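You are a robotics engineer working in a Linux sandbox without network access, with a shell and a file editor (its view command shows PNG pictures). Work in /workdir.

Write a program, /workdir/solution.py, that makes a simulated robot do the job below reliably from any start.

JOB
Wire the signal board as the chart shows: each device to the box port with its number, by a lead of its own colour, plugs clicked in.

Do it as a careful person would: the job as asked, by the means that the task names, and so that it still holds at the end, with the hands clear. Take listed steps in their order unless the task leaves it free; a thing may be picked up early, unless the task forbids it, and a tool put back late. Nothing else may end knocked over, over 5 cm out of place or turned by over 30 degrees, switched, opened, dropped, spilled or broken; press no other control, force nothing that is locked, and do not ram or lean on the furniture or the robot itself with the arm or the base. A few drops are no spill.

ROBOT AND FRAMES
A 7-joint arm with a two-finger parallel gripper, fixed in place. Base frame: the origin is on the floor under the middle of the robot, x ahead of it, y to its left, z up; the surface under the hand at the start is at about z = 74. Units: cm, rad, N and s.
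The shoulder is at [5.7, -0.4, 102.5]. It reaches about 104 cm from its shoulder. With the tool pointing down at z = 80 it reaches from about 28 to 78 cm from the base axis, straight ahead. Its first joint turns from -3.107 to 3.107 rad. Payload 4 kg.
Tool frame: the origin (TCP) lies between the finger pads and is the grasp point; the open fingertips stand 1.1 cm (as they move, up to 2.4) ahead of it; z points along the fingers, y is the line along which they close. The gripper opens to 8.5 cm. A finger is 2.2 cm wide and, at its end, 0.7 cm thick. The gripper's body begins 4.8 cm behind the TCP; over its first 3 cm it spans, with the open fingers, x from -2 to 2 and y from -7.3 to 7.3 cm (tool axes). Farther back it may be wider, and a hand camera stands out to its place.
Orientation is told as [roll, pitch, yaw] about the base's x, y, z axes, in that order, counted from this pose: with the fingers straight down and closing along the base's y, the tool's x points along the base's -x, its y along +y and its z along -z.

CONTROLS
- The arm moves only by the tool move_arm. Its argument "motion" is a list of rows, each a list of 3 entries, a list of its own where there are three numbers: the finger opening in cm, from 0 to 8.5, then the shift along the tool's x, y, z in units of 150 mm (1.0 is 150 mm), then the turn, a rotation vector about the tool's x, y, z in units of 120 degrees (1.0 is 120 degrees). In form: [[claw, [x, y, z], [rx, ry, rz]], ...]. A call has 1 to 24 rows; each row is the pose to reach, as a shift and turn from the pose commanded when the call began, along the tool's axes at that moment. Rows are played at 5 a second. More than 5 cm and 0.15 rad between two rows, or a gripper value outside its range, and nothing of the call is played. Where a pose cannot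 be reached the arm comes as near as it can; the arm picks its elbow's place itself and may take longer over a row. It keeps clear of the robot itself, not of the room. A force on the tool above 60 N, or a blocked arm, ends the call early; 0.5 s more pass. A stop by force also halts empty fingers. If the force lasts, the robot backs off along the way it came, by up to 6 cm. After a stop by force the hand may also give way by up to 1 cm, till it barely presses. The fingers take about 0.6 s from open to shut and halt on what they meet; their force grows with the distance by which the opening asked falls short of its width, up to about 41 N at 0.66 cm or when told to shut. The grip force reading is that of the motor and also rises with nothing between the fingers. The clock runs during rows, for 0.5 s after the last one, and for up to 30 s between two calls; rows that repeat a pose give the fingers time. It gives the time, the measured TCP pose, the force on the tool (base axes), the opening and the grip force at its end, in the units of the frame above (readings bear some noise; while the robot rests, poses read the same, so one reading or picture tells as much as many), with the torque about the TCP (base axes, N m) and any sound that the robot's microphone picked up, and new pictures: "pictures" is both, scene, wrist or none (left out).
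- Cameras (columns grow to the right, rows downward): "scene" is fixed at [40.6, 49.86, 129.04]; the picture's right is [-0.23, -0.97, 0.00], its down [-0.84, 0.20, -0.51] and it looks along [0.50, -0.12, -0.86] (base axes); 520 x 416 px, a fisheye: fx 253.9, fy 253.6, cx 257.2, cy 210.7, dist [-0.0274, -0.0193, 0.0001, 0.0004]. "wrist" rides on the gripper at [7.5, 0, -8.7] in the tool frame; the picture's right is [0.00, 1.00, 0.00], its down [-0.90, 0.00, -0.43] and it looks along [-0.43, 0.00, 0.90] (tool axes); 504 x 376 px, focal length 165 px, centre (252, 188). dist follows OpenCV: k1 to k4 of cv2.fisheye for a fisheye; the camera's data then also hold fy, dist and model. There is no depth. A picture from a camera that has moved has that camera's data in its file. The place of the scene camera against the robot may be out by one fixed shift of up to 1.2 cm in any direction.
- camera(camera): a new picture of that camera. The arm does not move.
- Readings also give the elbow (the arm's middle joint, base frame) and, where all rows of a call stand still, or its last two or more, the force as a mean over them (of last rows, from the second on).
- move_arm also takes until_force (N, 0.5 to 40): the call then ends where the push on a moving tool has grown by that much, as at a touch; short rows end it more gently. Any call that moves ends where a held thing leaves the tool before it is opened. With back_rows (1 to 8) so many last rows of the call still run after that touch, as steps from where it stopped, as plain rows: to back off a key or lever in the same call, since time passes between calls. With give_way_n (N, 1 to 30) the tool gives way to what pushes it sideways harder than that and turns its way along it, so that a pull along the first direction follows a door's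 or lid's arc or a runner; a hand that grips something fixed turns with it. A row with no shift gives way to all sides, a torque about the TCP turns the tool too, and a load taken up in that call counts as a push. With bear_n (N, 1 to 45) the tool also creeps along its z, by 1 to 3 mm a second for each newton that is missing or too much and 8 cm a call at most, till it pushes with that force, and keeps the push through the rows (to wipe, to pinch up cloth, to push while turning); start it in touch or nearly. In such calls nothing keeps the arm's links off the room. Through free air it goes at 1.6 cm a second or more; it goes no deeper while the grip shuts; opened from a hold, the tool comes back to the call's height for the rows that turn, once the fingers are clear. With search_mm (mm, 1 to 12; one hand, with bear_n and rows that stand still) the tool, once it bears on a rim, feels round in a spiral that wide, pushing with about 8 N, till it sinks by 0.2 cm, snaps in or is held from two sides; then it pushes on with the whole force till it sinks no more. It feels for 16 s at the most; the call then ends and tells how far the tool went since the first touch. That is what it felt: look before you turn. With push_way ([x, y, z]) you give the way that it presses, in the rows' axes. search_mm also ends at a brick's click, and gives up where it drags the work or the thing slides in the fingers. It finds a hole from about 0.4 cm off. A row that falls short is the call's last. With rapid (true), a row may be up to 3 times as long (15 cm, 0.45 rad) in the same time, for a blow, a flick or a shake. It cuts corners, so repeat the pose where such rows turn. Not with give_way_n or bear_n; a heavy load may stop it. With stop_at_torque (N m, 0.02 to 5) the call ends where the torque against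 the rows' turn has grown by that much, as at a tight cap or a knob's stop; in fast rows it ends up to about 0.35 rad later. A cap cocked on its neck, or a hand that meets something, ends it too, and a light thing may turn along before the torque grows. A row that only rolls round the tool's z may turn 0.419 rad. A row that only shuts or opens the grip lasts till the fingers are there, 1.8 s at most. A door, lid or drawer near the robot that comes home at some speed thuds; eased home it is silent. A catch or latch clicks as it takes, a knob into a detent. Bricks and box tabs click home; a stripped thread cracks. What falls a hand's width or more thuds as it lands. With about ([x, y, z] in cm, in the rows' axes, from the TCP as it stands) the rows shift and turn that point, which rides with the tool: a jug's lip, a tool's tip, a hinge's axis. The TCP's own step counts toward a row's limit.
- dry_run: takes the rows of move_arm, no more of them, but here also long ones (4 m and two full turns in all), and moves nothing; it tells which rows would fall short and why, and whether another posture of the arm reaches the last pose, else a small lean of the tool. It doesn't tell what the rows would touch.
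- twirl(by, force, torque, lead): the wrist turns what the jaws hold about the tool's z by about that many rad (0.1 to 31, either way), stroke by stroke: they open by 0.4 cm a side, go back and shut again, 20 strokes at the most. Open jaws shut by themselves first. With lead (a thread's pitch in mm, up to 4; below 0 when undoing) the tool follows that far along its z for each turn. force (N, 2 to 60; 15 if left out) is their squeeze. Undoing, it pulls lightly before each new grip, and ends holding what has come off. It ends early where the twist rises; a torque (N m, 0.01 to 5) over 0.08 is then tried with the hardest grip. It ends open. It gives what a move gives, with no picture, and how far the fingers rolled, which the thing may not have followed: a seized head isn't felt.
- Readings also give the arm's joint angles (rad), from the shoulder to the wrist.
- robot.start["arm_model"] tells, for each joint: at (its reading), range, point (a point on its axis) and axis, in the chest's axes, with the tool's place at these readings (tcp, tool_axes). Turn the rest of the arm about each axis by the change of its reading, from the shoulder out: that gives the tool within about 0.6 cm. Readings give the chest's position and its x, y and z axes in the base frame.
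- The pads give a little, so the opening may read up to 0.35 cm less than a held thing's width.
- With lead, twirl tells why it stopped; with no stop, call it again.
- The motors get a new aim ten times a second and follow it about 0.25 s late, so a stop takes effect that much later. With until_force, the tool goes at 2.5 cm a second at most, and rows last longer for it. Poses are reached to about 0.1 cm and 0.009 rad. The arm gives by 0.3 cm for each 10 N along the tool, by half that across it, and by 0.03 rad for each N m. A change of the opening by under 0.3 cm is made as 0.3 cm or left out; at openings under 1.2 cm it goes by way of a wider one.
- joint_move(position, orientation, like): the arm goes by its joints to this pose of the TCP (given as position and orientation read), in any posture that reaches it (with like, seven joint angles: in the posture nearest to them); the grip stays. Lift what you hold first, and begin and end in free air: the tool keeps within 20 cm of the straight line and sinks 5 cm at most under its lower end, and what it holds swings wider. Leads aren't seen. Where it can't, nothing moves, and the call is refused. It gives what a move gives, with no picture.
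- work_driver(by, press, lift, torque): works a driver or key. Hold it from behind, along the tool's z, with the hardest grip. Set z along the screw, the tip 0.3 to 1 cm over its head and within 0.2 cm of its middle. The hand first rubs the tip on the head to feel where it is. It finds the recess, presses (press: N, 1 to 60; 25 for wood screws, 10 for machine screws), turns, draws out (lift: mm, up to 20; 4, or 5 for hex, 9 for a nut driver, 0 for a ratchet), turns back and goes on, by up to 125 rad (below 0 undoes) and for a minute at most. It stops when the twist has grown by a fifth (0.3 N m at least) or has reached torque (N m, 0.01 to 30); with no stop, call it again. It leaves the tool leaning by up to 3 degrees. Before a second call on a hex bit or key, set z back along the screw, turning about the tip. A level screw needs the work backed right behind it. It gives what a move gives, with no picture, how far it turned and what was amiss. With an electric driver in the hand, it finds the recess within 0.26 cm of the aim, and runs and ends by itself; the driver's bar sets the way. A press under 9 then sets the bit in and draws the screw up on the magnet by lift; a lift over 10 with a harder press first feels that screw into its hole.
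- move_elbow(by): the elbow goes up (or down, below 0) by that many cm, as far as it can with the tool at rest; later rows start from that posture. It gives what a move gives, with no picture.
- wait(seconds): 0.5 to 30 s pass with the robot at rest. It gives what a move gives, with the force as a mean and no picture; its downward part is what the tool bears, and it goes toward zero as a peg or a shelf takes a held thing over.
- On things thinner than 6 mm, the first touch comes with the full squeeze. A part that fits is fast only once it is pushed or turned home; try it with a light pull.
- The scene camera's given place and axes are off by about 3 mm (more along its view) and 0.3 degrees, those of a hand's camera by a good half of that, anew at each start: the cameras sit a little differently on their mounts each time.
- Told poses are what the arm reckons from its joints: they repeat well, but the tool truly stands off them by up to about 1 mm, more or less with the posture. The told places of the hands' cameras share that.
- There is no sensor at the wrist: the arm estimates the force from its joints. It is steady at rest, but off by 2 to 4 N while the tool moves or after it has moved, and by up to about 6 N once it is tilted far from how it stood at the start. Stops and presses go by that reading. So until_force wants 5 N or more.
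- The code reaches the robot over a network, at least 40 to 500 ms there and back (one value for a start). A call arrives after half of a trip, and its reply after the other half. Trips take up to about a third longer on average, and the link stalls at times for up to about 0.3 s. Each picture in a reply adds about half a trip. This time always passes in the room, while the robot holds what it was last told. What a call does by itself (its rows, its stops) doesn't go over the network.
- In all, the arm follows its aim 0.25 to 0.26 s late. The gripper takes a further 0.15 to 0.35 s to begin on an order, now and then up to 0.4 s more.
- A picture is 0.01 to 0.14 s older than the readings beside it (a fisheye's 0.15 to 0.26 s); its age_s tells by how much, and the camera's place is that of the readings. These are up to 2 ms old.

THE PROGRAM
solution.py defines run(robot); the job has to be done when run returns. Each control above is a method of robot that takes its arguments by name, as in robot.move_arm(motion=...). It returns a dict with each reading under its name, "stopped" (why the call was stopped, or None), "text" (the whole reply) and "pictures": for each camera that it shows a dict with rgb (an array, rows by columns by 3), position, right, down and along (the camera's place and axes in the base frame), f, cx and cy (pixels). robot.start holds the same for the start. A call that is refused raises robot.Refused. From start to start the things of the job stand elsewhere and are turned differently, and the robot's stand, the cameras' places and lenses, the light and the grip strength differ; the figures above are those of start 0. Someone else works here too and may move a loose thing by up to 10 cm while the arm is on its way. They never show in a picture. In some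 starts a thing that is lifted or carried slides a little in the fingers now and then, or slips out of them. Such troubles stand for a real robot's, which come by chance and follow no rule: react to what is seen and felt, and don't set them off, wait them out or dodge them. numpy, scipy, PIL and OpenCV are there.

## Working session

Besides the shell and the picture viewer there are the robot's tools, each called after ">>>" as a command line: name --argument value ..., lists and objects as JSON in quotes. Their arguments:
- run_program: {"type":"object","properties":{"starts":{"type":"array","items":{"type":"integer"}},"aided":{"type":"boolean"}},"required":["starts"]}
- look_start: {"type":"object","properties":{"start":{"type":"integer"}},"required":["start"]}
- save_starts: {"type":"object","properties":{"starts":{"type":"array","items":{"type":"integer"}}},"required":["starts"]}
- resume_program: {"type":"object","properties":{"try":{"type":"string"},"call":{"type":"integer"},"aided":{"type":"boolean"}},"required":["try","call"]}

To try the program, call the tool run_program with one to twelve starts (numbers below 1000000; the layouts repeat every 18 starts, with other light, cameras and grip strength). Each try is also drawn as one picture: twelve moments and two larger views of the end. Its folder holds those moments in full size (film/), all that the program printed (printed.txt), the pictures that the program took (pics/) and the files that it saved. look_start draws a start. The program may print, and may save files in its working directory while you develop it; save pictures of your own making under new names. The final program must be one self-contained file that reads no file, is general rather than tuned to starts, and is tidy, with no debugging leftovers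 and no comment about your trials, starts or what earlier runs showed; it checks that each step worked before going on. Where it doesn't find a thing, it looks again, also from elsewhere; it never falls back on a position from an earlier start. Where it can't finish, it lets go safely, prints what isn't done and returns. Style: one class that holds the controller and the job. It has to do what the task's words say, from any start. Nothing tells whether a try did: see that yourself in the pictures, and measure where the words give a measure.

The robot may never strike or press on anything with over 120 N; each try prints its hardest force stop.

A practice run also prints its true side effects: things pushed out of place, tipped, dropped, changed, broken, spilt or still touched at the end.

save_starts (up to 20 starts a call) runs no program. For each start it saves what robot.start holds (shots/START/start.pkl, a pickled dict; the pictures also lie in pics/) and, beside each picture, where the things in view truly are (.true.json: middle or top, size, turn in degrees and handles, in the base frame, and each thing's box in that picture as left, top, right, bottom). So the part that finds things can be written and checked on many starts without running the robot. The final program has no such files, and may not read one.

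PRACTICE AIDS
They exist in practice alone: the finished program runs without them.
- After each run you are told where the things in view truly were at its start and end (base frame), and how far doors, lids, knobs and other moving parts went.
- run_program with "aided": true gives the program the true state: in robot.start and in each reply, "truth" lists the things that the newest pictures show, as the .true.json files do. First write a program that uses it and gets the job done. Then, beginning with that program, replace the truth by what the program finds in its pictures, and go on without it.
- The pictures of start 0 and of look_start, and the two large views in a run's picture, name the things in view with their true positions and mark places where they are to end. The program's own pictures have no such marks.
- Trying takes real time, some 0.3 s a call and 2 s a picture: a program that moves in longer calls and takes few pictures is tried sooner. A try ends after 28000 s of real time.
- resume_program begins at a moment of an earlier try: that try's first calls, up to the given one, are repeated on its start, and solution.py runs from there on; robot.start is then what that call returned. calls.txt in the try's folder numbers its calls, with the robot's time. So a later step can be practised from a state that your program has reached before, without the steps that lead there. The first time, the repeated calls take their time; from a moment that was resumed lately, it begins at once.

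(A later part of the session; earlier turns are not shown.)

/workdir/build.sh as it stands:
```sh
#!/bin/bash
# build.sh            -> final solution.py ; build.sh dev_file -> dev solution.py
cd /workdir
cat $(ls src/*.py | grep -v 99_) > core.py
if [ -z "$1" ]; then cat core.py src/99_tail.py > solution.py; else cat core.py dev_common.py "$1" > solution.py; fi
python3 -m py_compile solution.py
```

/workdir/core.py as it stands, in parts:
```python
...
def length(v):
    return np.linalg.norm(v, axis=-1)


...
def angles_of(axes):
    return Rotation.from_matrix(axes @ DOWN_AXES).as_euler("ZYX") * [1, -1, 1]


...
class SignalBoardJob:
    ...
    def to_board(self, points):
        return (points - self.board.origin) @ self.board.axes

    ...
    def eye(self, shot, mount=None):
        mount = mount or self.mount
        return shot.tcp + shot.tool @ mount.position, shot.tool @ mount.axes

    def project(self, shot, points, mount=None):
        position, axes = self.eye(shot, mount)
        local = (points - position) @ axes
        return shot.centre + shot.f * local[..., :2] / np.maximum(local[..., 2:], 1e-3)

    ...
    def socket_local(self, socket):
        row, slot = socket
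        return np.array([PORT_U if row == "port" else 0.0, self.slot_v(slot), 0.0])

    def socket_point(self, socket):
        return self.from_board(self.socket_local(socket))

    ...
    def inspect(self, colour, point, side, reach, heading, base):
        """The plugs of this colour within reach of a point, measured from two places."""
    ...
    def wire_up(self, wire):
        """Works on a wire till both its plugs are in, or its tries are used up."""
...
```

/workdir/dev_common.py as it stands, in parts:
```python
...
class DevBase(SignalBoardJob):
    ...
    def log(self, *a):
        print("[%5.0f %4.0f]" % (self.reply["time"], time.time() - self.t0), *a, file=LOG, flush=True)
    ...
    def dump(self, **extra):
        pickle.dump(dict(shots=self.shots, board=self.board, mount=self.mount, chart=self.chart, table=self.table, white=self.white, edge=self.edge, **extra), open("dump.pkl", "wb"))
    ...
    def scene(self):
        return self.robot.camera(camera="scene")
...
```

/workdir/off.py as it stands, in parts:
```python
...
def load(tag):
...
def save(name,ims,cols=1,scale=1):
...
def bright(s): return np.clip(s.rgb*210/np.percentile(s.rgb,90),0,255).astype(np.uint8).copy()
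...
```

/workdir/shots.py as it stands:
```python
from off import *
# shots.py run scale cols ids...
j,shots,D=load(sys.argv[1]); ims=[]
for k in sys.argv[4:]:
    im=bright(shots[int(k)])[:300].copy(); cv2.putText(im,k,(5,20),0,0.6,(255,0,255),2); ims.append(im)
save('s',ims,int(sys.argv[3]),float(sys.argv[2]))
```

```bash
cd /workdir && sed -n '/CHECKPOINT w3/,$p' runs/036_start5/log.txt | cut -c1-170 | head -16; echo; sed -n '/CHECKPOINT w3/,$p' runs/036_start7/log.txt | cut -c1-170 | head -30; python3 shots.py 036_start5 1 2 39 40 && cp v/s.png v/s1.png && python3 shots.py 036_start7 1 2 38 39 52 53 && python3 -c "
import cv2,numpy as np
a=cv2.imread('v/s1.png');b=cv2.imread('v/s.png');cv2.imwrite('v/s.png',np.vstack([a,b]))"
```

```text
[  541  655] CHECKPOINT w3 call 246
[  541  655] insertion ('device', 2) 155.0 2.03 #35
[  551  668] chosen yellow [-10.13 -21.21  -3.2 ] 70.0 True -1.0 #38
[  561  677] measured [-12.24 -20.57   0.8 ] [62.59 -0.  ] 0.88 #40
[  561  677] measured [-10.17 -21.02   0.8 ] [66.17 -0.  ] 0.85 #40
[  573  687] TROUBLE the fingers met something beside the plug #40
[  576  690] insertion ('device', 2) 155.0 2.03 #40
[  583  697] measured [-12.17 -20.56   0.8 ] [62.01 -0.  ] 0.88 #42
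[  583  697] measured [-10.12 -21.03   0.8 ] [66.17 -0.  ] 0.83 #42
[  593  706] TROUBLE the fingers met something beside the plug #42
[  596  710] insertion ('device', 2) 155.0 2.03 #42
[  604  717] measured [-12.18 -20.52   0.8 ] [61.59 -0.  ] 0.89 #44
[  604  717] measured [-10.13 -21.     0.8 ] [66.09 -0.  ] 0.85 #44
[  614  725] TROUBLE the fingers met something beside the plug #44
[  617  728] insertion ('device', 2) 155.0 2.03 #44
[  625  736] measured [-12.18 -20.51   0.8 ] [61.53 -0.  ] 0.89 #46

[  526  640] CHECKPOINT w3 call 242
[  526  640] insertion ('device', 6) -145.0 2.72 #35
[  533  648] chosen yellow [  2.07 -27.91  -3.2 ] 100.0 False 1.0 #37
[  539  655] measured [  2.2  -27.69   0.8 ] [94.97  0.  ] 0.75 #39
[  539  655] measured [  4.04 -27.47   0.8 ] [104.01  -0.  ] 0.75 #39
[  550  662] closing #39
[  552  664] grip 0.0 19.0 [0.81 0.34 3.12] [-0.91 -0.    0.42] [-25.     0.     9.     0.35   0.     2.9    3.5 ] [-80.48 -24.29  10.43] #39
[  552  664] TROUBLE the fingers did not close on the plug alone #39
[  556  668] insertion ('device', 6) -145.0 2.72 #39
[  562  677] measured [  2.36 -27.63   0.82] [94.43 -5.86] 0.79 #41
[  562  677] measured [  4.31 -27.34   0.8 ] [102.87  -0.  ] 0.77 #41
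[  573  685] TROUBLE the fingers met something beside the plug #41
[  576  688] insertion ('device', 6) -145.0 2.72 #41
[  583  694] measured [  2.35 -27.66   0.8 ] [95.53 -0.  ] 0.8 #43
[  583  694] measured [  4.3  -27.39   0.8 ] [102.46  -0.  ] 0.75 #43
[  592  702] TROUBLE the fingers met something beside the plug #43
[  596  705] insertion ('device', 6) -145.0 2.72 #43
[  603  713] measured [  2.36 -27.65   0.79] [94.78 -5.87] 0.8 #45
[  603  713] measured [  4.3  -27.39   0.8 ] [102.54  -0.  ] 0.77 #45
[  612  720] TROUBLE the fingers met something beside the plug #45
[  615  723] insertion ('device', 6) -145.0 2.72 #45
[  622  731] measured [  2.35 -27.63   0.8 ] [95.28 -0.  ] 0.79 #47
[  622  731] measured [  4.3  -27.36   0.8 ] [102.41  -0.  ] 0.77 #47
[  632  738] closing #47
[  634  740] grip 0.0 19.0 [2.05 0.38 2.57] [-0.91 -0.01  0.42] [-25.     0.     9.     0.35   1.3    2.9    2.15] [-80.08 -24.18  10.49] #47
[  634  740] TROUBLE the fingers did not close on the plug alone #47
[  638  744] insertion ('device', 6) -145.0 2.72 #47
[  646  752] measured [  2.45 -27.62   0.8 ] [97.28 -0.  ] 0.78 #49
[  646  752] measured [  4.43 -27.36   0.8 ] [101.43  -0.  ] 0.77 #49
[  655  759] TROUBLE the fingers met something beside the plug #49
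```

View /workdir/v/s.png

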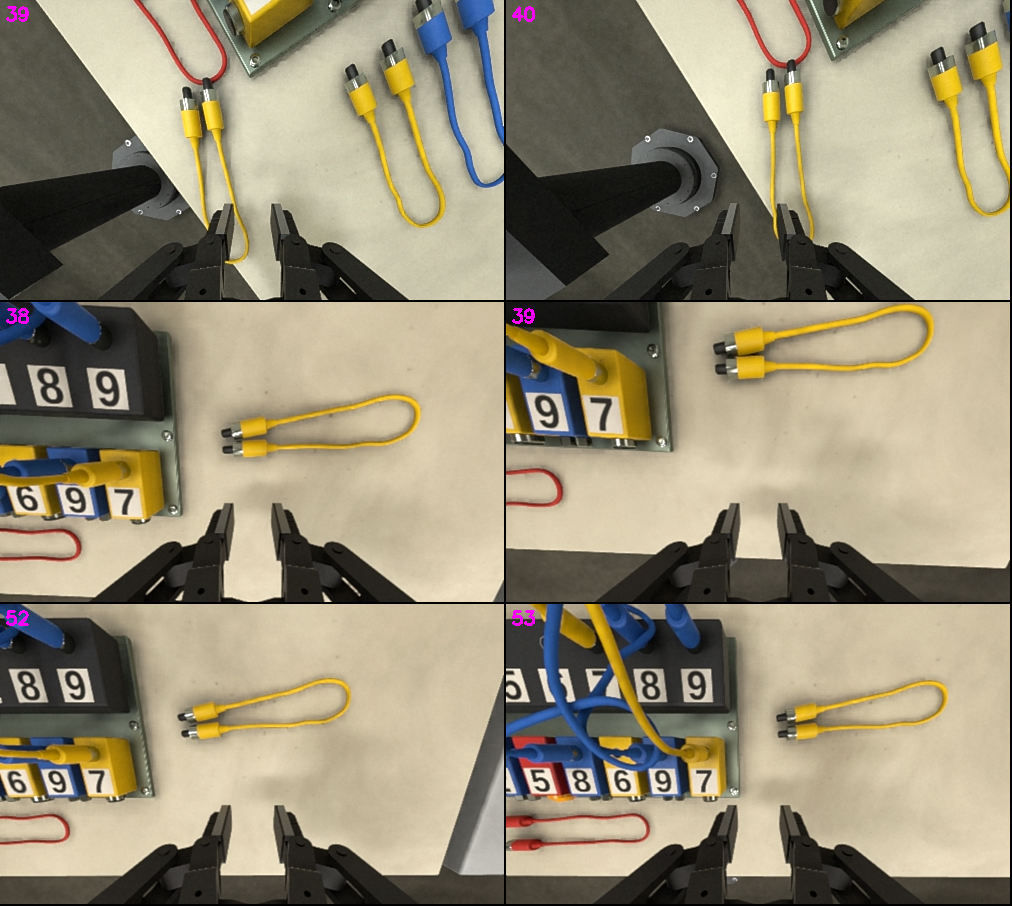

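```bash
cd /workdir && grep -n "" runs/036_start7/calls.txt | sed -n 250,262p | cut -c1-260; echo; sed -n '/CHECKPOINT w7/,$p' runs/036_start9/log.txt | grep -E "PECKS|PUSH|grip|insertion|TROUBLE" | cut -c1-210 | head -24; echo;  sed -n '/CHECKPOINT w8/,$p' runs/036_start15/log.txt | grep -E "PECKS|PUSH|grip|insertion|TROUBLE" | cut -c1-210 | head -16
```

```text
250:250 539.8 s camera
251:251 546.3 s move_arm
252:252 547.8 s move_arm
253:253 549.6 s move_arm
254:254 551.6 s move_arm
255:255 553.8 s move_arm
256:256 555.5 s move_arm
257:257 560.0 s move_arm
258:258 560.3 s camera
259:259 562.5 s move_arm
260:260 562.7 s camera
261:261 569.3 s move_arm
262:262 570.9 s move_arm

[ 1033 1207] insertion ('device', 5) 160.0 4.94 #78
[ 1056 1229] grip 1.56 27.7 [-0.49  0.02  1.88] [ 0.64 -0.14  0.76] [50.   -8.    0.    0.62 -0.1   2.9   3.43] [80.71 49.73 -0.  ] #81
[ 1057 1232] insertion ('device', 5) 145.0 5.94 #81
[ 1081 1269] PECKS ('device', 5) 0.07 [-0.18] [0. 0.] #81
[ 1085 1277] PUSH True -0.46/6 -0.70/15 -1.09/16 [-0.01  0.06] [0. 0.] #81
[ 1134 1330] insertion ('device', 5) 160.0 4.94 #97
[ 1147 1339] grip 1.56 27.8 [-0.38 -0.05  1.89] [0.64 0.   0.77] 0 [159.89 -39.99   0.11] #97
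[ 1148 1341] insertion ('device', 5) 160.0 4.75 #97
[ 1174 1376] PECKS ('device', 5) 0.07 [-0.29] [0. 0.] #97
[ 1177 1382] PUSH True -0.48/8 -0.71/18 -1.07/11 [0.01 0.07] [0. 0.] #97
[ 1198 1399] grip 1.51 27.9 [-0.09 -0.01  1.85] [-0.91 -0.    0.41] [-24.     0.   -15.     0.9   -0.1    2.9    1.04] [-29.2    5.67 -13.12] #99
[ 1200 1401] insertion ('port', 7) -100.0 0.37 #99
[ 1237 1459] PECKS ('port', 7) -0.08 [-0.04, -0.05, -0.02, -0.02, -0.0, -0.01, 0.01, -0.29] [-0.5  0. ] #99
[ 1256 1482] PUSH False -0.35/8 -0.58/15 -0.63/18 -0.67/19 -0.68/19 -0.68/20 -0.68/20 -0.73/21 -0.76/23 -0.76/25 [0.07 0.27] [0.04 0.24] #99
[ 1257 1484] TROUBLE the plug did not click in #99
[ 1286 1521] grip 1.56 28.0 [-0.08 -0.01  1.93] [-0.92 -0.    0.4 ] [-24.     0.   -15.     0.9   -0.1    2.9    1.01] [-34.3   13.41 -12.61] #101
[ 1288 1523] insertion ('port', 7) -100.0 0.35 #101
[ 1304 1551] PECKS ('port', 7) 0.39 [-0.45] [0. 0.] #101
[ 1322 1574] PUSH False -0.45/10 -0.46/18 -0.45/20 -0.46/20 -0.46/20 -0.47/20 -0.47/21 -0.53/21 -0.53/24 -0.54/26 [0.06 0.23] [0. 0.] #101
[ 1324 1576] TROUBLE the plug did not click in #101
[ 1358 1616] grip 1.56 27.8 [-0.07  0.1   1.92] [-0.91  0.    0.4 ] [-24.     0.    15.     0.9   -0.1    2.9    0.95] [29.37  2.92 13.81] #103
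[ 1359 1618] insertion ('port', 7) -100.0 0.36 #103
[ 1377 1648] PECKS ('port', 7) -0.08 [-0.04, -0.31] [-0.25  0.  ] #103
[ 1395 1672] PUSH False -0.46/8 -0.61/16 -0.69/18 -0.73/17 -0.73/19 -0.74/22 -0.73/22 -0.77/24 -0.77/25 -0.88/23 [0.02 0.14] [0.02 0.12] #103

[ 1290 1672] insertion ('device', 7) -145.0 3.84 #98
[ 1314 1695] grip 1.57 32.3 [-0.69  0.08  2.3 ] [-0.91  0.   -0.42] [25.    0.    0.    0.35  0.    2.9   3.02] [-75.21  24.98   0.11] #102
[ 1331 1722] insertion ('device', 7) -145.0 3.84 #102
[ 1350 1736] grip 1.57 31.8 [-0.52  0.    1.87] [ 0.53 -0.    0.85] [58.    0.    0.    0.62 -0.1   2.9   0.68] [91.99 58.33  0.4 ] #104
[ 1352 1738] insertion ('device', 7) -150.0 3.45 #104
[ 1380 1787] PECKS ('device', 7) -0.01 [-0.26] [0. 0.] #104
[ 1398 1825] PUSH False -0.33/7 -0.65/15 -0.70/18 -0.72/19 -0.72/19 -0.73/20 -0.73/20 -0.74/22 -0.74/24 -0.75/25 [0.06 0.05] [0. 0.] #104
[ 1400 1829] TROUBLE the plug did not click in #104
[ 1418 1858] insertion ('device', 7) -145.0 3.84 #104
[ 1437 1877] grip 1.57 31.5 [-0.53  0.03  1.88] [0.64 0.14 0.76] [50.    8.    0.    0.62 -0.1   2.9   2.51] [24.5  49.79  0.11] #106
[ 1438 1879] insertion ('device', 7) -145.0 3.74 #106
[ 1465 1924] PECKS ('device', 7) -0.1 [-0.28] [0. 0.] #106
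[ 1483 1967] PUSH False -0.50/9 -0.66/16 -0.69/19 -0.70/18 -0.71/18 -0.73/22 -0.73/22 -0.74/21 -0.74/23 -0.78/26 [0.07 0.1 ] [0. 0.] #106
[ 1484 1971] TROUBLE the plug did not click in #106
[ 1498 1996] insertion ('device', 7) -145.0 3.84 #106
[ 1518 2012] grip 1.51 32.3 [-0.53  0.04  1.96] [0.64 0.   0.77] [50.    0.    0.    0.62 -0.1   2.9   0.86] [-80.02  50.02   0.11] #108
```

```bash
cd /workdir && python3 shots.py 036_start9 1 2 100 101 && cp v/s.png v/s1.png && python3 shots.py 036_start15 1 2 90 91 105 106 && python3 -c "
import cv2,numpy as np
a=cv2.imread('v/s1.png');b=cv2.imread('v/s.png');cv2.imwrite('v/s.png',np.vstack([a,b]))"; ls runs/036_start9/ runs/036_start9/film
```

```text
runs/036_start9/:
calls.txt
ck_w0.pkl
ck_w1.pkl
ck_w2.pkl
ck_w3.pkl
ck_w4.pkl
ck_w5.pkl
ck_w6.pkl
ck_w7.pkl
dump.pkl
film
film.png
log.txt
pics
printed.txt
solution.py

runs/036_start9/film:
00_0s.png
01_56s.png
02_108s.png
03_157s.png
04_245s.png
05_382s.png
06_591s.png
07_768s.png
08_951s.png
09_1112s.png
10_1370s.png
11_1601s.png
```

View /workdir/v/s.png

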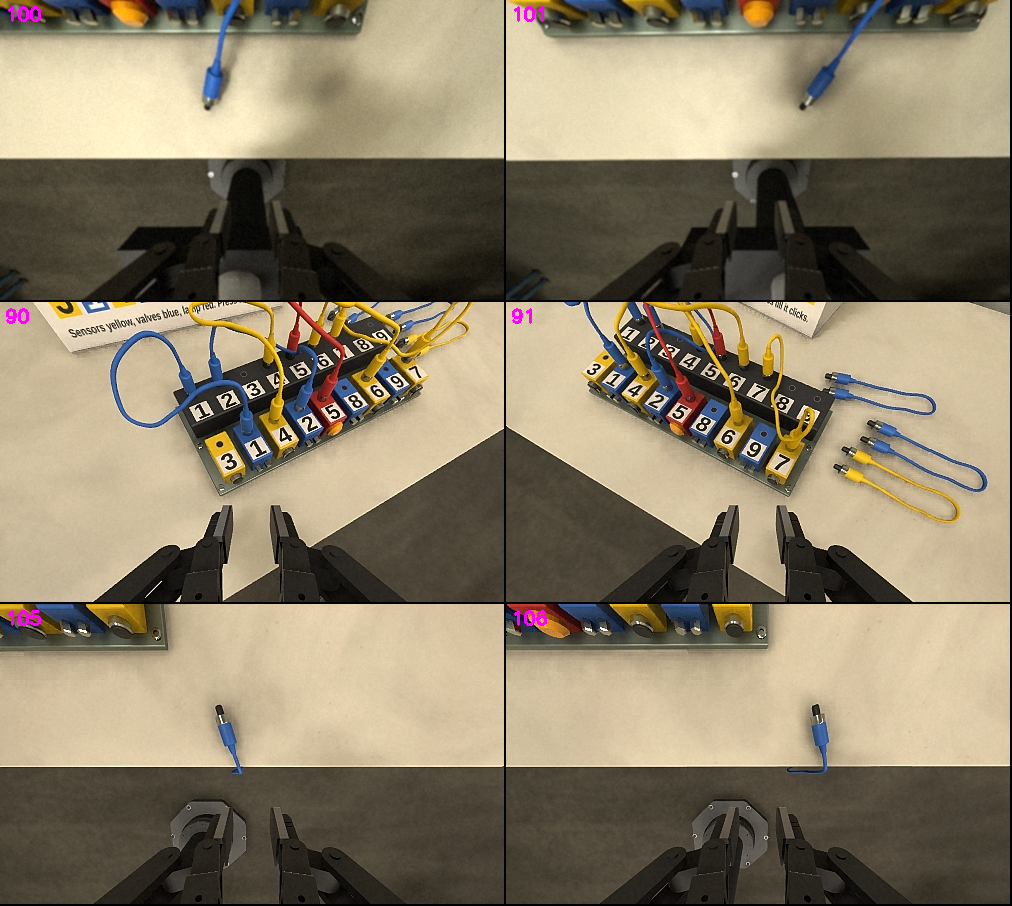

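```bash
cd /workdir && cat > sock.py <<'EOF'
from off import *
# sock.py tag row slot [from to]: crops round one socket in all shots that see it
j,shots,D=load(sys.argv[1]); sock=(sys.argv[2],int(sys.argv[3])); P=j.socket_point(sock); ims=[]
a,b=(int(sys.argv[4]),int(sys.argv[5])) if len(sys.argv)>4 else (0,len(shots))
for k,s in list(enumerate(shots))[a:b]:
    e,ax=j.eye(s); z=(P-e)@ax[:,2]
    px=j.project(s,P)
    if z>3 and 25<px[0]<480 and 15<px[1]<200 and length(P-e)<40:
        sc=6.5*s.f/z; M=np.array([[sc/110,0,px[0]-sc],[0,sc/110,px[1]-sc]])
        im=cv2.warpAffine(bright(s),M,(220,220),flags=cv2.INTER_CUBIC|cv2.WARP_INVERSE_MAP)
        cv2.circle(im,(110,110),2,(255,0,255),1); cv2.putText(im,str(k),(3,15),0,0.5,(255,0,255),1); ims.append(im)
print(len(ims)); save('s',ims[-10:],5)
EOF
python3 sock.py 036_start9 port 7 60 108 && cp v/s.png v/s1.png && python3 sock.py 036_start15 device 7 88 117 && python3 -c "
import cv2,numpy as np
a=cv2.imread('v/s1.png');b=cv2.imread('v/s.png');cv2.imwrite('v/s.png',np.vstack([a,b]))"
```

```text
8
6
```

View /workdir/v/s.png

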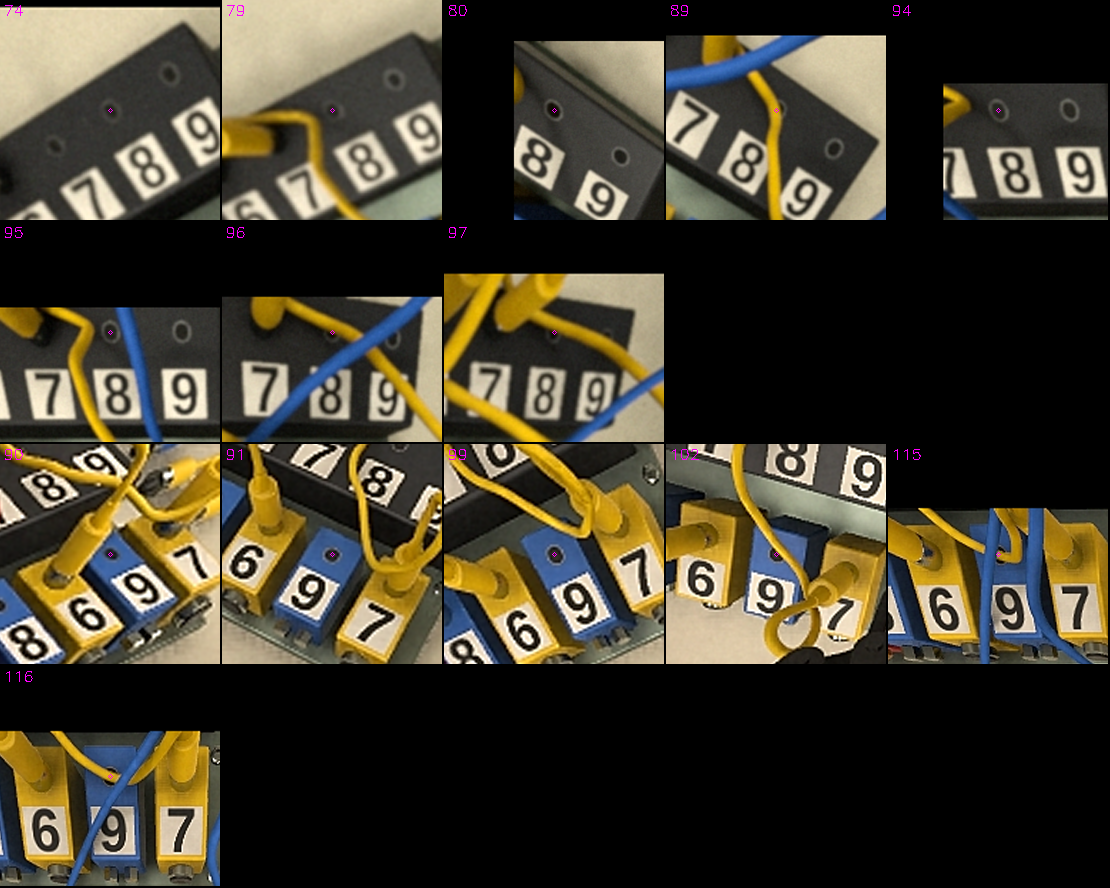

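```bash
cd /workdir && sed -n '/CHECKPOINT w7/,$p' runs/036_start10/log.txt | cut -c1-190 | head -12; sed -n '/CHECKPOINT w7/,$p' runs/036_start10/log.txt | cut -c1-190 | grep -A3 closing; echo; sed -n '/CHECKPOINT w5/,/CHECKPOINT w6/p' runs/036_start15/log.txt | cut -c1-190 | head -14; echo; sed -n '/CHECKPOINT w1/,/CHECKPOINT w2/p' runs/036_start0/log.txt | cut -c1-190 | head -5; grep -E "^(74|75|76|77|78) " runs/036_start0/calls.txt;  python3 shots.py 036_start15 1 2 49 50 51 52 && cp v/s.png v/s1.png && python3 shots.py 036_start0 1 2 14 19 && python3 -c "
import cv2,numpy as np
a=cv2.imread('v/s1.png');b=cv2.imread('v/s.png');cv2.imwrite('v/s.png',np.vstack([a,b]))"
```

```text
[  958 1199] CHECKPOINT w7 call 485
[  958 1199] insertion ('device', 5) 165.0 5.0 #71
[  963 1205] chosen blue [ 12.39 -28.37  -3.2 ] 100.0 False -1.0 #72
[  969 1211] measured [ 12.46 -28.43   0.8 ] [95.61 -0.  ] 0.91 #74
[  972 1214] elbow [-0.07  0.79  0.63  1.64  2.43 -0.74 -2.49] -> [-0.21  0.74  0.38  1.63  2.68 -0.66 -2.68] [0.03 0.02 0.02] 2.9s
[  973 1215] elbow [-0.21  0.74  0.38  1.63  2.68 -0.66 -2.68] -> [-0.32  0.72  0.2   1.63  2.88 -0.62 -2.84] [-0.01 -0.01 -0.03] 1.4s
[  973 1215] TROUBLE the plug is out of reach #74
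[  976 1218] insertion ('device', 5) 165.0 5.0 #74
[  981 1225] measured [  9.1 -28.8   0.8] [95.45 -0.  ] 0.95 #76
[  981 1225] measured [ 12.46 -28.46   0.8 ] [95.49 -0.  ] 0.91 #76
[  981 1225] measured [ 18.21 -26.39   0.8 ] [96.63 -0.  ] 0.9 #76
[  986 1229] elbow [-0.21  0.71  0.35  1.54  2.69 -0.78 -2.37] -> [-0.21  0.72  0.35  1.54  2.69 -0.78 -2.37] [-0.01 -0.03 -0.01] 5.0s
[ 1068 1312] closing #88
[ 1069 1314] grip 1.55 34.6 [ 0.41 -0.01  2.04] [ 0.91 -0.01 -0.42] [-25.     0.     0.     0.62   0.     2.9    0.22] [ 96.29 -24.92   0.23] #88
[ 1074 1321] elbow [ 0.11  1.26  0.91  0.81  2.66 -1.13 -1.08] -> [ 0.02  1.19  0.56  0.8   3.02 -1.08 -1.23] [ 0.03 -0.01  0.02] 2.9s
[ 1074 1322] elbow [ 0.02  1.19  0.56  0.8   3.02 -1.08 -1.23] -> [ 0.02  1.19  0.56  0.8   3.02 -1.08 -1.23] [-0.02  0.01 -0.04] 0.9s

[  654  823] CHECKPOINT w5 call 337
[  654  824] insertion ('device', 6) -90.0 1.59 #48
[  659  829] chosen yellow [17.59 17.02 -3.2 ] -90.0 False 1.0 #49
[  666  836] measured [17.64 17.02  0.76] [-96.31   6.3 ] 0.95 #51
[  671  846] HEARD pop call 344
[  675  858] closing #51
[  681  870] grip 3.65 11.6 [-0.74 -0.2   2.41] [-0.69  0.21 -0.69] [ 45.   -12.     0.     0.62   0.     2.9    2.97] [71.6  38.67 -0.  ] #51
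[  681  870] TROUBLE the fingers did not close on the plug alone #51
[  690  890] insertion ('device', 6) -90.0 1.59 #51
[  693  900] HEARD pop call 350
[  693  900] play failed: [75.03 19.77 98.92] [ 0.35  0.67  0.07  1.22  0.04  0.72 -0.18] ['stopped in row 9: the held thing left the tool; the commanded pose is now the measured one']
[  693  900] TROUBLE the hand was stopped on its way: stopped in row 9: the held thing left the tool; the commanded pose is now the measured one #51
[  696  903] insertion ('device', 6) -90.0 1.59 #51
[  696  905] chosen yellow [17.71 17.22 -3.2 ] -90.0 False 1.0 #51

[  158  203] CHECKPOINT w1 call 76
[  158  204] insertion ('device', 3) 145.0 1.52 #13
[  164  209] HEARD pop call 77
[  164  210] chosen blue [-2.78 25.67 -3.2 ] -90.0 True -1.0 #14
[  169  216] measured [ 0.56 25.91  0.8 ] [-87.19  -0.  ] 0.99 #16
74 155.2 s move_arm
75 156.6 s move_arm
76 158.4 s move_arm
77 163.6 s move_arm
78 163.7 s camera
```

View /workdir/v/s.png

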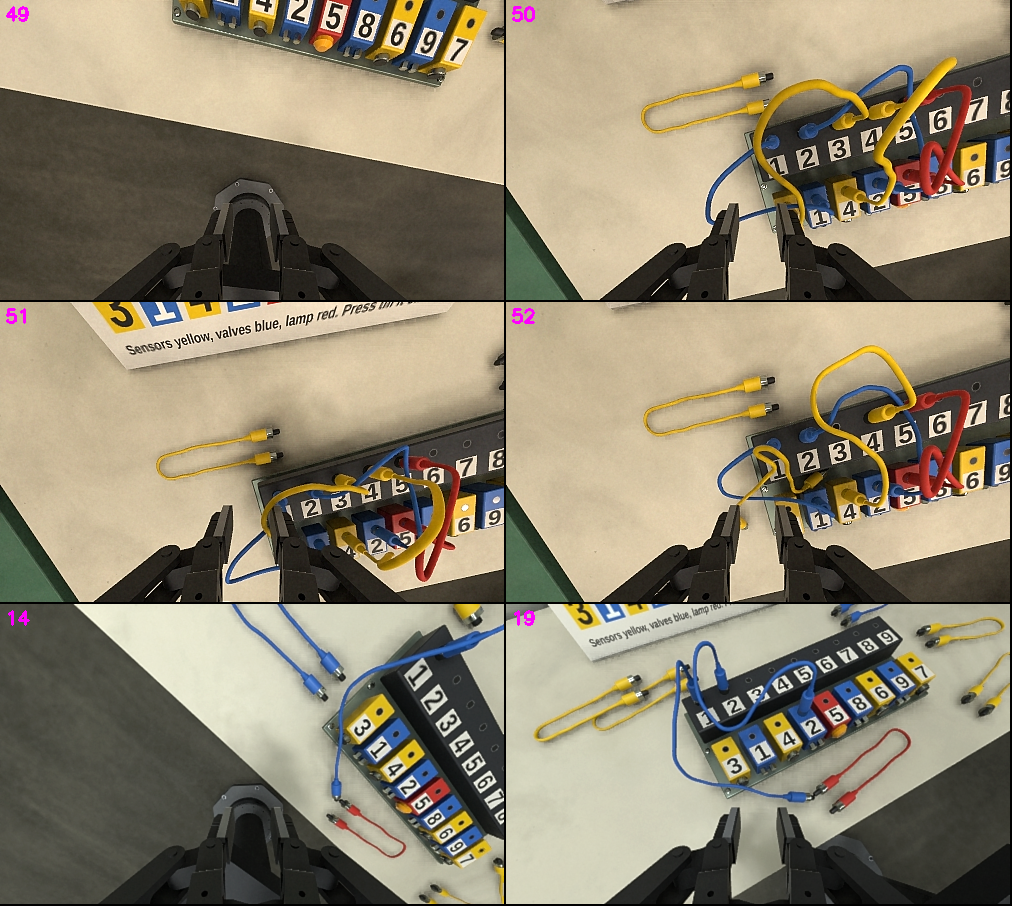

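```bash
cd /workdir && cat > zs.py <<'EOF'
from off import *
# zs.py run: first time each seated plug is seen raised
for d in sorted(glob.glob('runs/%s_start*'%sys.argv[1]),key=lambda d:int(d.split('start')[1])):
    j,shots,D=load(d[5:]); last={}; out=[]
    for k,s in enumerate(shots):
        for t in s.truth or []:
            if 'plug' not in t['name']: continue
            b=j.to_board(np.array(t['centre']))
            for row in('device','port'):
                for n in range(9):
                    if length((b-j.socket_local((row,n)))[:2])<0.4 and 1.3<b[2]<2.3:
                        z=t['centre'][2]; key=row[0]+str(n)
                        if key in last and abs(z-last[key][0])>0.06 or key not in last and z>79.68: out.append('%s %.2f(#%s->#%d t%d)'%(key,z,last.get(key,(0,'-'))[1],k,s.time))
                        last[key]=(z,k)
    print(d[5:],' '.join(out))
EOF
python3 zs.py 036; python3 - <<'EOF'
import sys; sys.argv=['','']
from off import *
ims=[]
for tag,ids in (('036_start0',[69,70]),('036_start1',[32,33,86,87]),('036_start2',[68,69]),('036_start4',[38,39]),('036_start9',[17,18]),('036_start13',[43,44])):
    j,shots,D=load(tag)
    for k in ids[1::2]:
        im=bright(shots[k])[:230].copy(); cv2.putText(im,tag[9:]+':%d'%k,(5,20),0,0.6,(255,0,255),2); ims.append(im)
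save('s',ims,2)
EOF
for s in 0 1 2 4 9 13; do grep -B3 "None |" runs/036_start$s/log.txt | cut -c1-150; done
```

```text
036_start0 
036_start1 p6 79.70(#130->#131 t1495) p6 79.80(#137->#138 t1641) d8 79.70(#137->#138 t1641)
036_start2 
036_start3 
036_start4 
036_start5 
036_start7 
036_start9 
036_start10 p1 79.80(#32->#33 t427) p1 79.90(#40->#41 t565)
036_start11 
036_start13 
036_start15 p1 79.80(#40->#41 t552) d3 79.70(#48->#49 t659)
[  549  660] measured [-12.69   7.34   1.19] [131.87 -15.26] 0.91 #40
[  549  660] FREE END [-12.71   7.34] (array([-12.69,   7.34,   1.19]), array([131.87, -15.26]), False) | unseen bend -1.0 #40
[  557  666] TROUBLE the fingers met something beside the plug #40
[  560  668] FREE END [-12.69   7.34] None | unseen bend -1.0 #40
--
[ 1055 1238] hanging #66
[ 1073 1267] PECKS ('device', 5) -0.06 [-0.02, -0.29] [-0.25  0.  ] #66
[ 1077 1273] PUSH True -0.53/7 -0.72/17 -1.09/13 [ 0.23 -0.07] [ 0.12 -0.03] #66
[ 1137 1332] FREE END [ -9.6 -13.2] None | unseen bend 0 #84
--
[ 1174 1386] PUSH True -0.53/7 -1.07/10 [-0.02  0.04] [0. 0.] #84
[ 1195 1409] measured [-7.49 -0.62  0.8 ] [55.41 -0.  ] 0.99 #90
[ 1207 1420] measured [-7.51 -0.6   0.8 ] [55.71 -0.  ] 0.96 #94
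[ 1212 1427] FREE END [ -9.6 -17.2] None | unseen bend 0 #96
[  377  470] hanging #29
[  392  496] PECKS ('device', 0) 0.02 [-0.33] [0. 0.] #29
[  395  500] PUSH True -0.56/6 -1.10/9 [ 0.07 -0.08] [0. 0.] #29
[  448  559] FREE END [-8.2  9.8] None | unseen bend -1.0 #47
--
[ 1117 1417] hanging #84
[ 1132 1440] PECKS ('device', 8) -0.06 [-0.45] [0. 0.] #84
[ 1135 1445] PUSH True -0.55/11 -0.70/16 -1.08/13 [0.02 0.  ] [ 0. -0.] #84
[ 1190 1501] FREE END [-9.6 -7.8] None | tail(-1 11 17) via (-0 0 8)(1 10 12) bend 0.0 #102
--
[ 1210 1519] hanging #102
[ 1224 1541] PECKS ('device', 8) 0.12 [-0.52] [0. 0.] #102
[ 1227 1543] PUSH True -0.63/10 -1.13/9 [ 0.   -0.04] [ 0. -0.] #102
[ 1282 1604] FREE END [-9.6 -7.8] None | tail(-7 9 13) via (1 6 6)(-7 10 14) bend 0.0 #120
[ 1149 1465] PECKS ('device', 7) 0.01 [-0.04, -0.26] [-0.25  0.  ] #67
[ 1165 1499] PUSH True -0.42/9 -0.53/18 -0.57/20 -0.62/20 -0.62/20 -0.66/20 -0.65/20 -1.13/15 [-0.    0.01] [0.09 0.08] #67
[ 1187 1520] elbow [-0.46  0.35 -0.76  2.26  0.35  0.7  -0.55] -> [-0.34  0.31 -0.6   2.27  0.26  0.68 -0.44] [ 0.   -0.02 -0.01] 2.5s
[ 1225 1558] FREE END [-8.2 -2.6] None | unseen bend 1.0 #83
[  552  661] hanging #35
[  567  690] PECKS ('device', 2) -0.02 [-0.25] [0. 0.] #35
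[  571  699] PUSH True -0.53/10 -0.68/16 -1.06/12 [-0.01  0.  ] [0. 0.] #35
[  638  774] FREE END [-8.2 -0.6] None | unseen bend -1.0 #53
[  188  223] hanging #16
[  202  241] PECKS ('device', 3) -0.01 [-0.27] [0. 0.] #16
[  206  245] PUSH True -0.48/8 -0.64/16 -1.08/11 [-0.02  0.  ] [0. 0.] #16
[  259  301] FREE END [-8.2 -4.8] None | unseen bend -1.0 #34
--
[ 1066 1246] hanging #81
[ 1081 1269] PECKS ('device', 5) 0.07 [-0.18] [0. 0.] #81
[ 1085 1277] PUSH True -0.46/6 -0.70/15 -1.09/16 [-0.01  0.06] [0. 0.] #81
[ 1134 1330] FREE END [ -8.2 -14.2] None | unseen bend -1.0 #97
--
[ 1468 1780] PUSH False -0.44/9 -0.59/15 -0.63/18 -0.67/18 -0.66/20 -0.81/17 -0.80/21 -0.85/22 -0.84/25 -0.85/27 [0.02 0.07] [0.02 0.12] #105
[ 1469 1783] TROUBLE the plug did not click in #105
[ 1485 1807] set down [-10.6  -12.42  -2.52] -142.28 0.0 3.04 #105
[ 1485 1808] FREE END [-10.6  -12.42] None | unseen bend -1.0 #105
[  560  635] hanging #40
[  575  658] PECKS ('device', 2) -0.02 [-0.27] [0. 0.] #40
[  578  662] PUSH True -0.54/8 -1.10/11 [-0.05  0.02] [0. 0.] #40
[  632  722] FREE END [-8.2 -0.6] None | unseen bend -1.0 #58
```

View /workdir/v/s.png

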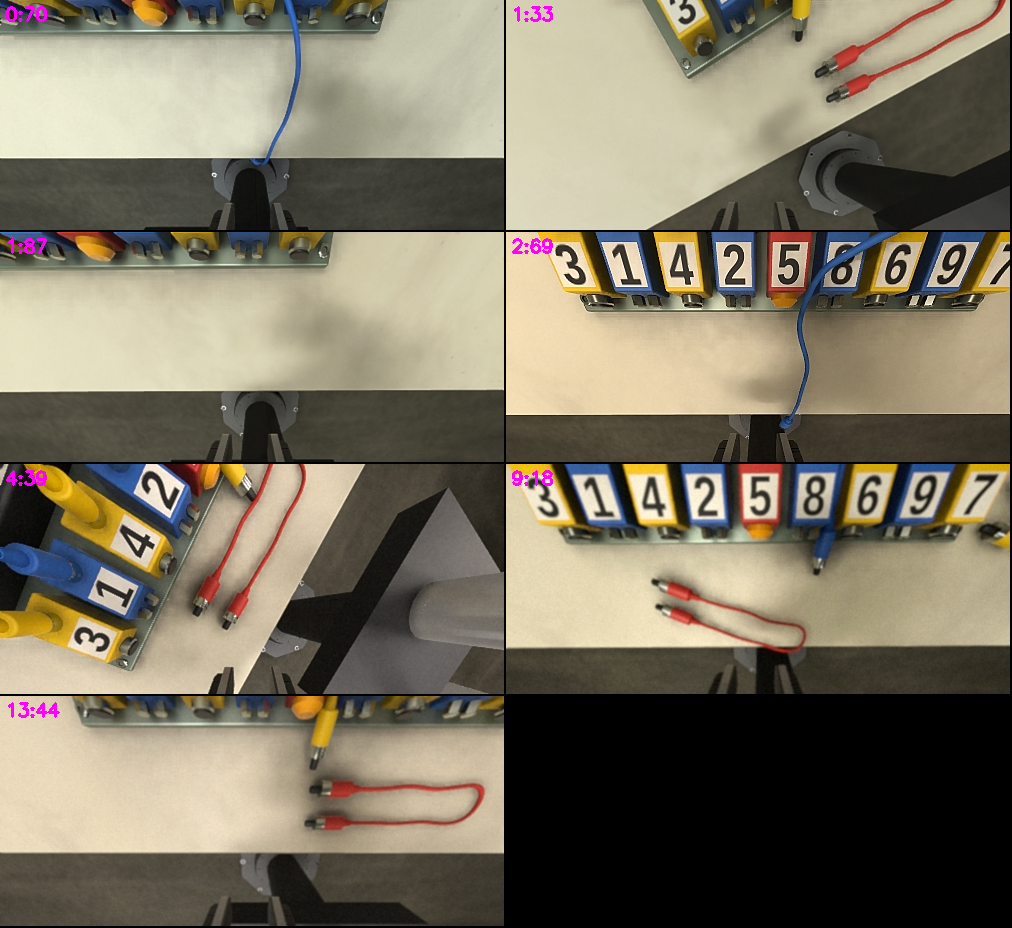

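```bash
cd /workdir && cat > d_z.py <<'EOF'
import inspect
class Dev(DevBase):
    zs = {}
    def watch(self):
        r = self.scene(); out = []
        for t in r.get("truth") or []:
            if "plug" not in t["name"]: continue
            b = self.to_board(np.array(t["centre"]))
            for s in self.seated:
                if length((b - self.socket_local(s))[:2]) < 0.4 and 1.3 < b[2] < 2.3:
                    if abs(self.zs.get(s, 79.6) - t["centre"][2]) > 0.05: out.append((s, t["centre"][2]))
                    self.zs[s] = t["centre"][2]
        names = [f.function for f in inspect.stack()[2:8] if f.function not in ("play", "glide", "<genexpr>", "take_route", "play_stations", "advance", "wire_up")]
        f = np.array(self.reply["ft_force"])
        if out or length(f) > 7: self.log("WATCH", out, names[:3], "call", self.robot.n, "F", f, "at", self.to_board(self.position), np.degrees(angles_of(self.axes)))
    def play(self, poses, opening=None, **o):
        names = [f.function for f in inspect.stack()[1:6]]
        if "peck" in names or "look_from" in names and 0: return super().play(poses, opening, **o)
        ok = super().play(poses, opening, **o)
        self.watch()
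        return ok
def run(robot):
    j = Dev(robot, "/workdir/runs/036_start10/ck_w2.pkl")
    try:
        for k in (2, 3):
            j.wire_up(j.wires[k]); j.log("done", k)
    except Exception:
        j.log(traceback.format_exc()[-900:])
    j.dump()
EOF
./build.sh d_z.py
```

```text
(no output)
```

>>> resume_program --try "036_start10" --call 139 --aided true

```text
start 10: the program ran to its end; ended at 1085 s after 713 calls; force stops 0; side effects: none; picture: runs/037_start10/film.png
truly, at the start (base frame, cm): yellow lead middle [74.9, 30.9, 74.3]; yellow plug middle [71.9, 21.2, 74.8], turned 99.0 degrees; yellow plug middle [75.2, 20.8, 74.8], turned 143.0 degrees; blue lead middle [53.5, 40.0, 74.3]; blue plug middle [52.0, 30.1, 74.8], turned 48.0 degrees; blue plug middle [55.4, 30.2, 74.8], turned 153.0 degrees; yellow lead middle [75.4, 40.4, 74.4]; yellow plug middle [74.7, 30.3, 74.8], turned -39.0 degrees; yellow plug middle [78.2, 30.7, 74.8], turned 14.0 degrees; blue lead middle [60.7, 37.0, 74.3]; blue plug middle [58.7, 27.2, 74.8], turned 45.0 degrees; blue plug middle [62.0, 27.1, 74.8], turned 150.0 degrees; red lead middle [45.7, -10.0, 74.3]; red plug middle [44.7, -0.1, 74.8], turned -162.0 degrees; red plug middle [48.1, -0.3, 74.8], turned -72.0 degrees; blue lead middle [67.9, -36.1, 74.3]
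truly, at the end (base frame, cm): yellow lead middle [63.4, 17.0, 86.8]; yellow plug middle [56.2, 18.8, 79.6], turned 110.0 degrees; yellow plug middle [65.2, 10.4, 79.6], turned -39.0 degrees; blue lead middle [61.8, 20.5, 84.9]; blue plug middle [56.3, 14.5, 79.6], turned 104.0 degrees; blue plug middle [65.3, 18.7, 79.6], turned -64.0 degrees; yellow lead middle [59.2, 9.0, 83.3]; yellow plug middle [56.2, 10.4, 79.6], turned 9.0 degrees; yellow plug middle [65.3, 6.2, 79.6], turned 75.0 degrees; blue lead middle [63.9, 6.3, 83.7]; blue plug middle [65.3, 14.4, 79.8], turned -102.0 degrees; blue plug middle [56.3, 6.1, 79.6], turned -97.0 degrees; red lead middle [45.7, -10.0, 74.3]; red plug middle [44.7, -0.1, 74.8], turned -162.0 degrees; red plug middle [48.1, -0.3, 74.8], turned -36.0 degrees; yellow lead middle [51.9, -27.3, 74.3]
```

```bash
cd /workdir && grep -vE "measured|closing|insertion" runs/037_start10/log.txt | grep -vE "WATCH \[\]" | cut -c1-200 | head -50; grep "WATCH \[\]" runs/037_start10/log.txt | grep -v push_home | cut -c1-180 | head -30
```

```text
[  286    8] chosen yellow [15.67 19.73 -3.2 ] -100.0 False -1.0 #1
[  303   27] grip 1.55 34.9 [-0.06  0.03  1.87] [-1.  0. -0.] [0.   0.   0.   0.62 0.   2.9  0.18] [81.97  0.11 -0.  ] #3
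[  315   47] set down [ 0.1 30.  -3.2] -40.0 0.0 3.24 #3
[  334   63] grip 1.55 34.9 [-0.51  0.01  1.93] [0.64 0.   0.77] [50.    0.    0.    0.62 -0.1   2.9   0.12] [-69.08  50.02   0.  ] #5
[  348   80] hanging #5
[  363   96] PECKS ('device', 0) 0.07 [-0.58] [0. 0.] #5
[  366  100] PUSH True -0.61/10 -1.11/9 [ 0.01 -0.01] [0. 0.] #5
[  378  111] FREE END [-8.2  7.8] (array([-8.27, 10.29,  1.46]), array([131.48, -25.02]), True) #7
[  386  118] grip 1.55 35.1 [-0.11  0.04  1.98] [-0.91 -0.    0.41] [-24.     0.     0.     0.9   -0.1    2.9    1.05] [-48.51   1.03  -0.29] #7
[  405  142] PECKS ('port', 2) -0.06 [-0.47] [0. 0.] #7
[  410  150] PUSH True -0.53/6 -0.69/14 -1.09/14 [-0.    0.04] [0. 0.] #7
[  414  158] done 2
[  419  163] WATCH [(('port', 1), 79.7)] ['travel', 'look_from', 'look'] call 252 F [ 0.4  0.1 -0.6] at [-9.73 27.12 15.18] [31.83  8.31  0.11]
[  422  167] chosen yellow [ 1.01 31.61 -3.2 ] -140.0 False 0 #9
[  436  178] grip 1.55 35.0 [-0.04 -0.    1.79] [-1. -0. -0.] [0.   0.   0.   0.62 0.   2.9  0.  ] [40.48  0.29  0.23] #11
[  449  194] set down [-8.9 36.  -3.2] 100.0 0.0 3.22 #11
[  469  211] grip 1.55 34.7 [-0.45 -0.02  1.98] [0.69 0.14 0.71] [46.    8.    0.    0.62 -0.1   2.9   2.23] [119.09  46.18  -0.29] #13
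[  480  222] hanging #13
[  494  236] PECKS ('device', 2) 0.19 [-0.42] [0. 0.] #13
[  497  241] PUSH True -0.53/8 -1.08/9 [ 0.04 -0.05] [0. 0.] #13
[  550  290] FREE END [-9.6  4.4] None #31
[  562  299] grip 1.55 34.8 [-0.33 -0.01  1.88] [ 0.64 -0.    0.76] 0 [144.99 -40.11  -0.29] #31
[  564  301] HEARD pop call 386
[  572  311] hanging #31
[  587  328] PECKS ('device', 2) 0.1 [-0.22] [0. 0.] #31
[  591  335] PUSH True -0.46/6 -0.67/16 -1.12/12 [-0.04  0.02] [ 0. -0.] #31
[  644  387] FREE END [-9.6 12.4] None #49
[  656  397] grip 1.55 35.3 [-0.44 -0.04  1.88] [ 0.64 -0.    0.76] 0 [145.28 -40.11  -0.23] #49
[  658  398] HEARD pop call 473
[  666  408] hanging #49
[  731  482] PECKS ('device', 2) 0.47 [0.03, 0.03, -0.03, 0.04, 0.01, 0.04, 0.02, 0.04, -0.07, 0.01, 0.03, -0.01, 0.01, 0.01, 0.03, 0.02, 0.01, -0.01, -0.29] [0.62 0.21] #49
[  738  493] PUSH True -0.32/10 -0.46/19 -0.48/18 -1.05/9 [-0.11  0.04] [-0.31  0.09] #49
[  791  543] FREE END [-9.6 12.4] None #67
[  803  554] grip 1.52 34.9 [-0.47  0.02  1.81] [ 0.64 -0.    0.77] 0 [145.11 -39.99   0.  ] #67
[  804  555] HEARD pop call 598
[  812  564] hanging #67
[  827  580] PECKS ('device', 2) 0.06 [-0.27] [0. 0.] #67
[  831  587] PUSH True -0.48/7 -0.67/16 -1.07/15 [-0.01  0.  ] [0. 0.] #67
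[  883  637] FREE END [-9.6  2.4] None #85
[  895  646] grip 1.52 34.4 [-0.34  0.07  1.9 ] [ 0.64 -0.    0.77] 0 [144.59 -39.88  -0.29] #85
[  896  647] HEARD pop call 685
[  905  657] hanging #85
[  920  672] PECKS ('device', 2) 0.07 [-0.41] [0. 0.] #85
[  926  683] PUSH True -0.52/9 -0.71/18 -0.72/19 -1.09/14 [0. 0.] [0. 0.] #85
[  978  731] FREE END [-9.6  3.4] None #103
[  990  740] grip 1.55 34.9 [-0.45 -0.05  1.92] [ 0.64 -0.    0.76] 0 [145.11 -40.11  -0.23] #103
[  992  742] HEARD pop call 774
[ 1000  750] hanging #103
[ 1020  772] PECKS ('device', 2) 0.07 [-0.05, 0.02, -0.32] [0.25 0.  ] #103
[ 1036  793] PUSH True -0.54/7 -0.68/17 -0.69/17 -0.84/20 -0.84/20 -0.86/20 -0.86/21 -1.09/18 [-0.05  0.03] [-0.1   0.07] #103
```

```bash
cd /workdir && python3 shots.py 037_start10 1 2 12 13 15 33 51 69
```

```text
(no output)
```

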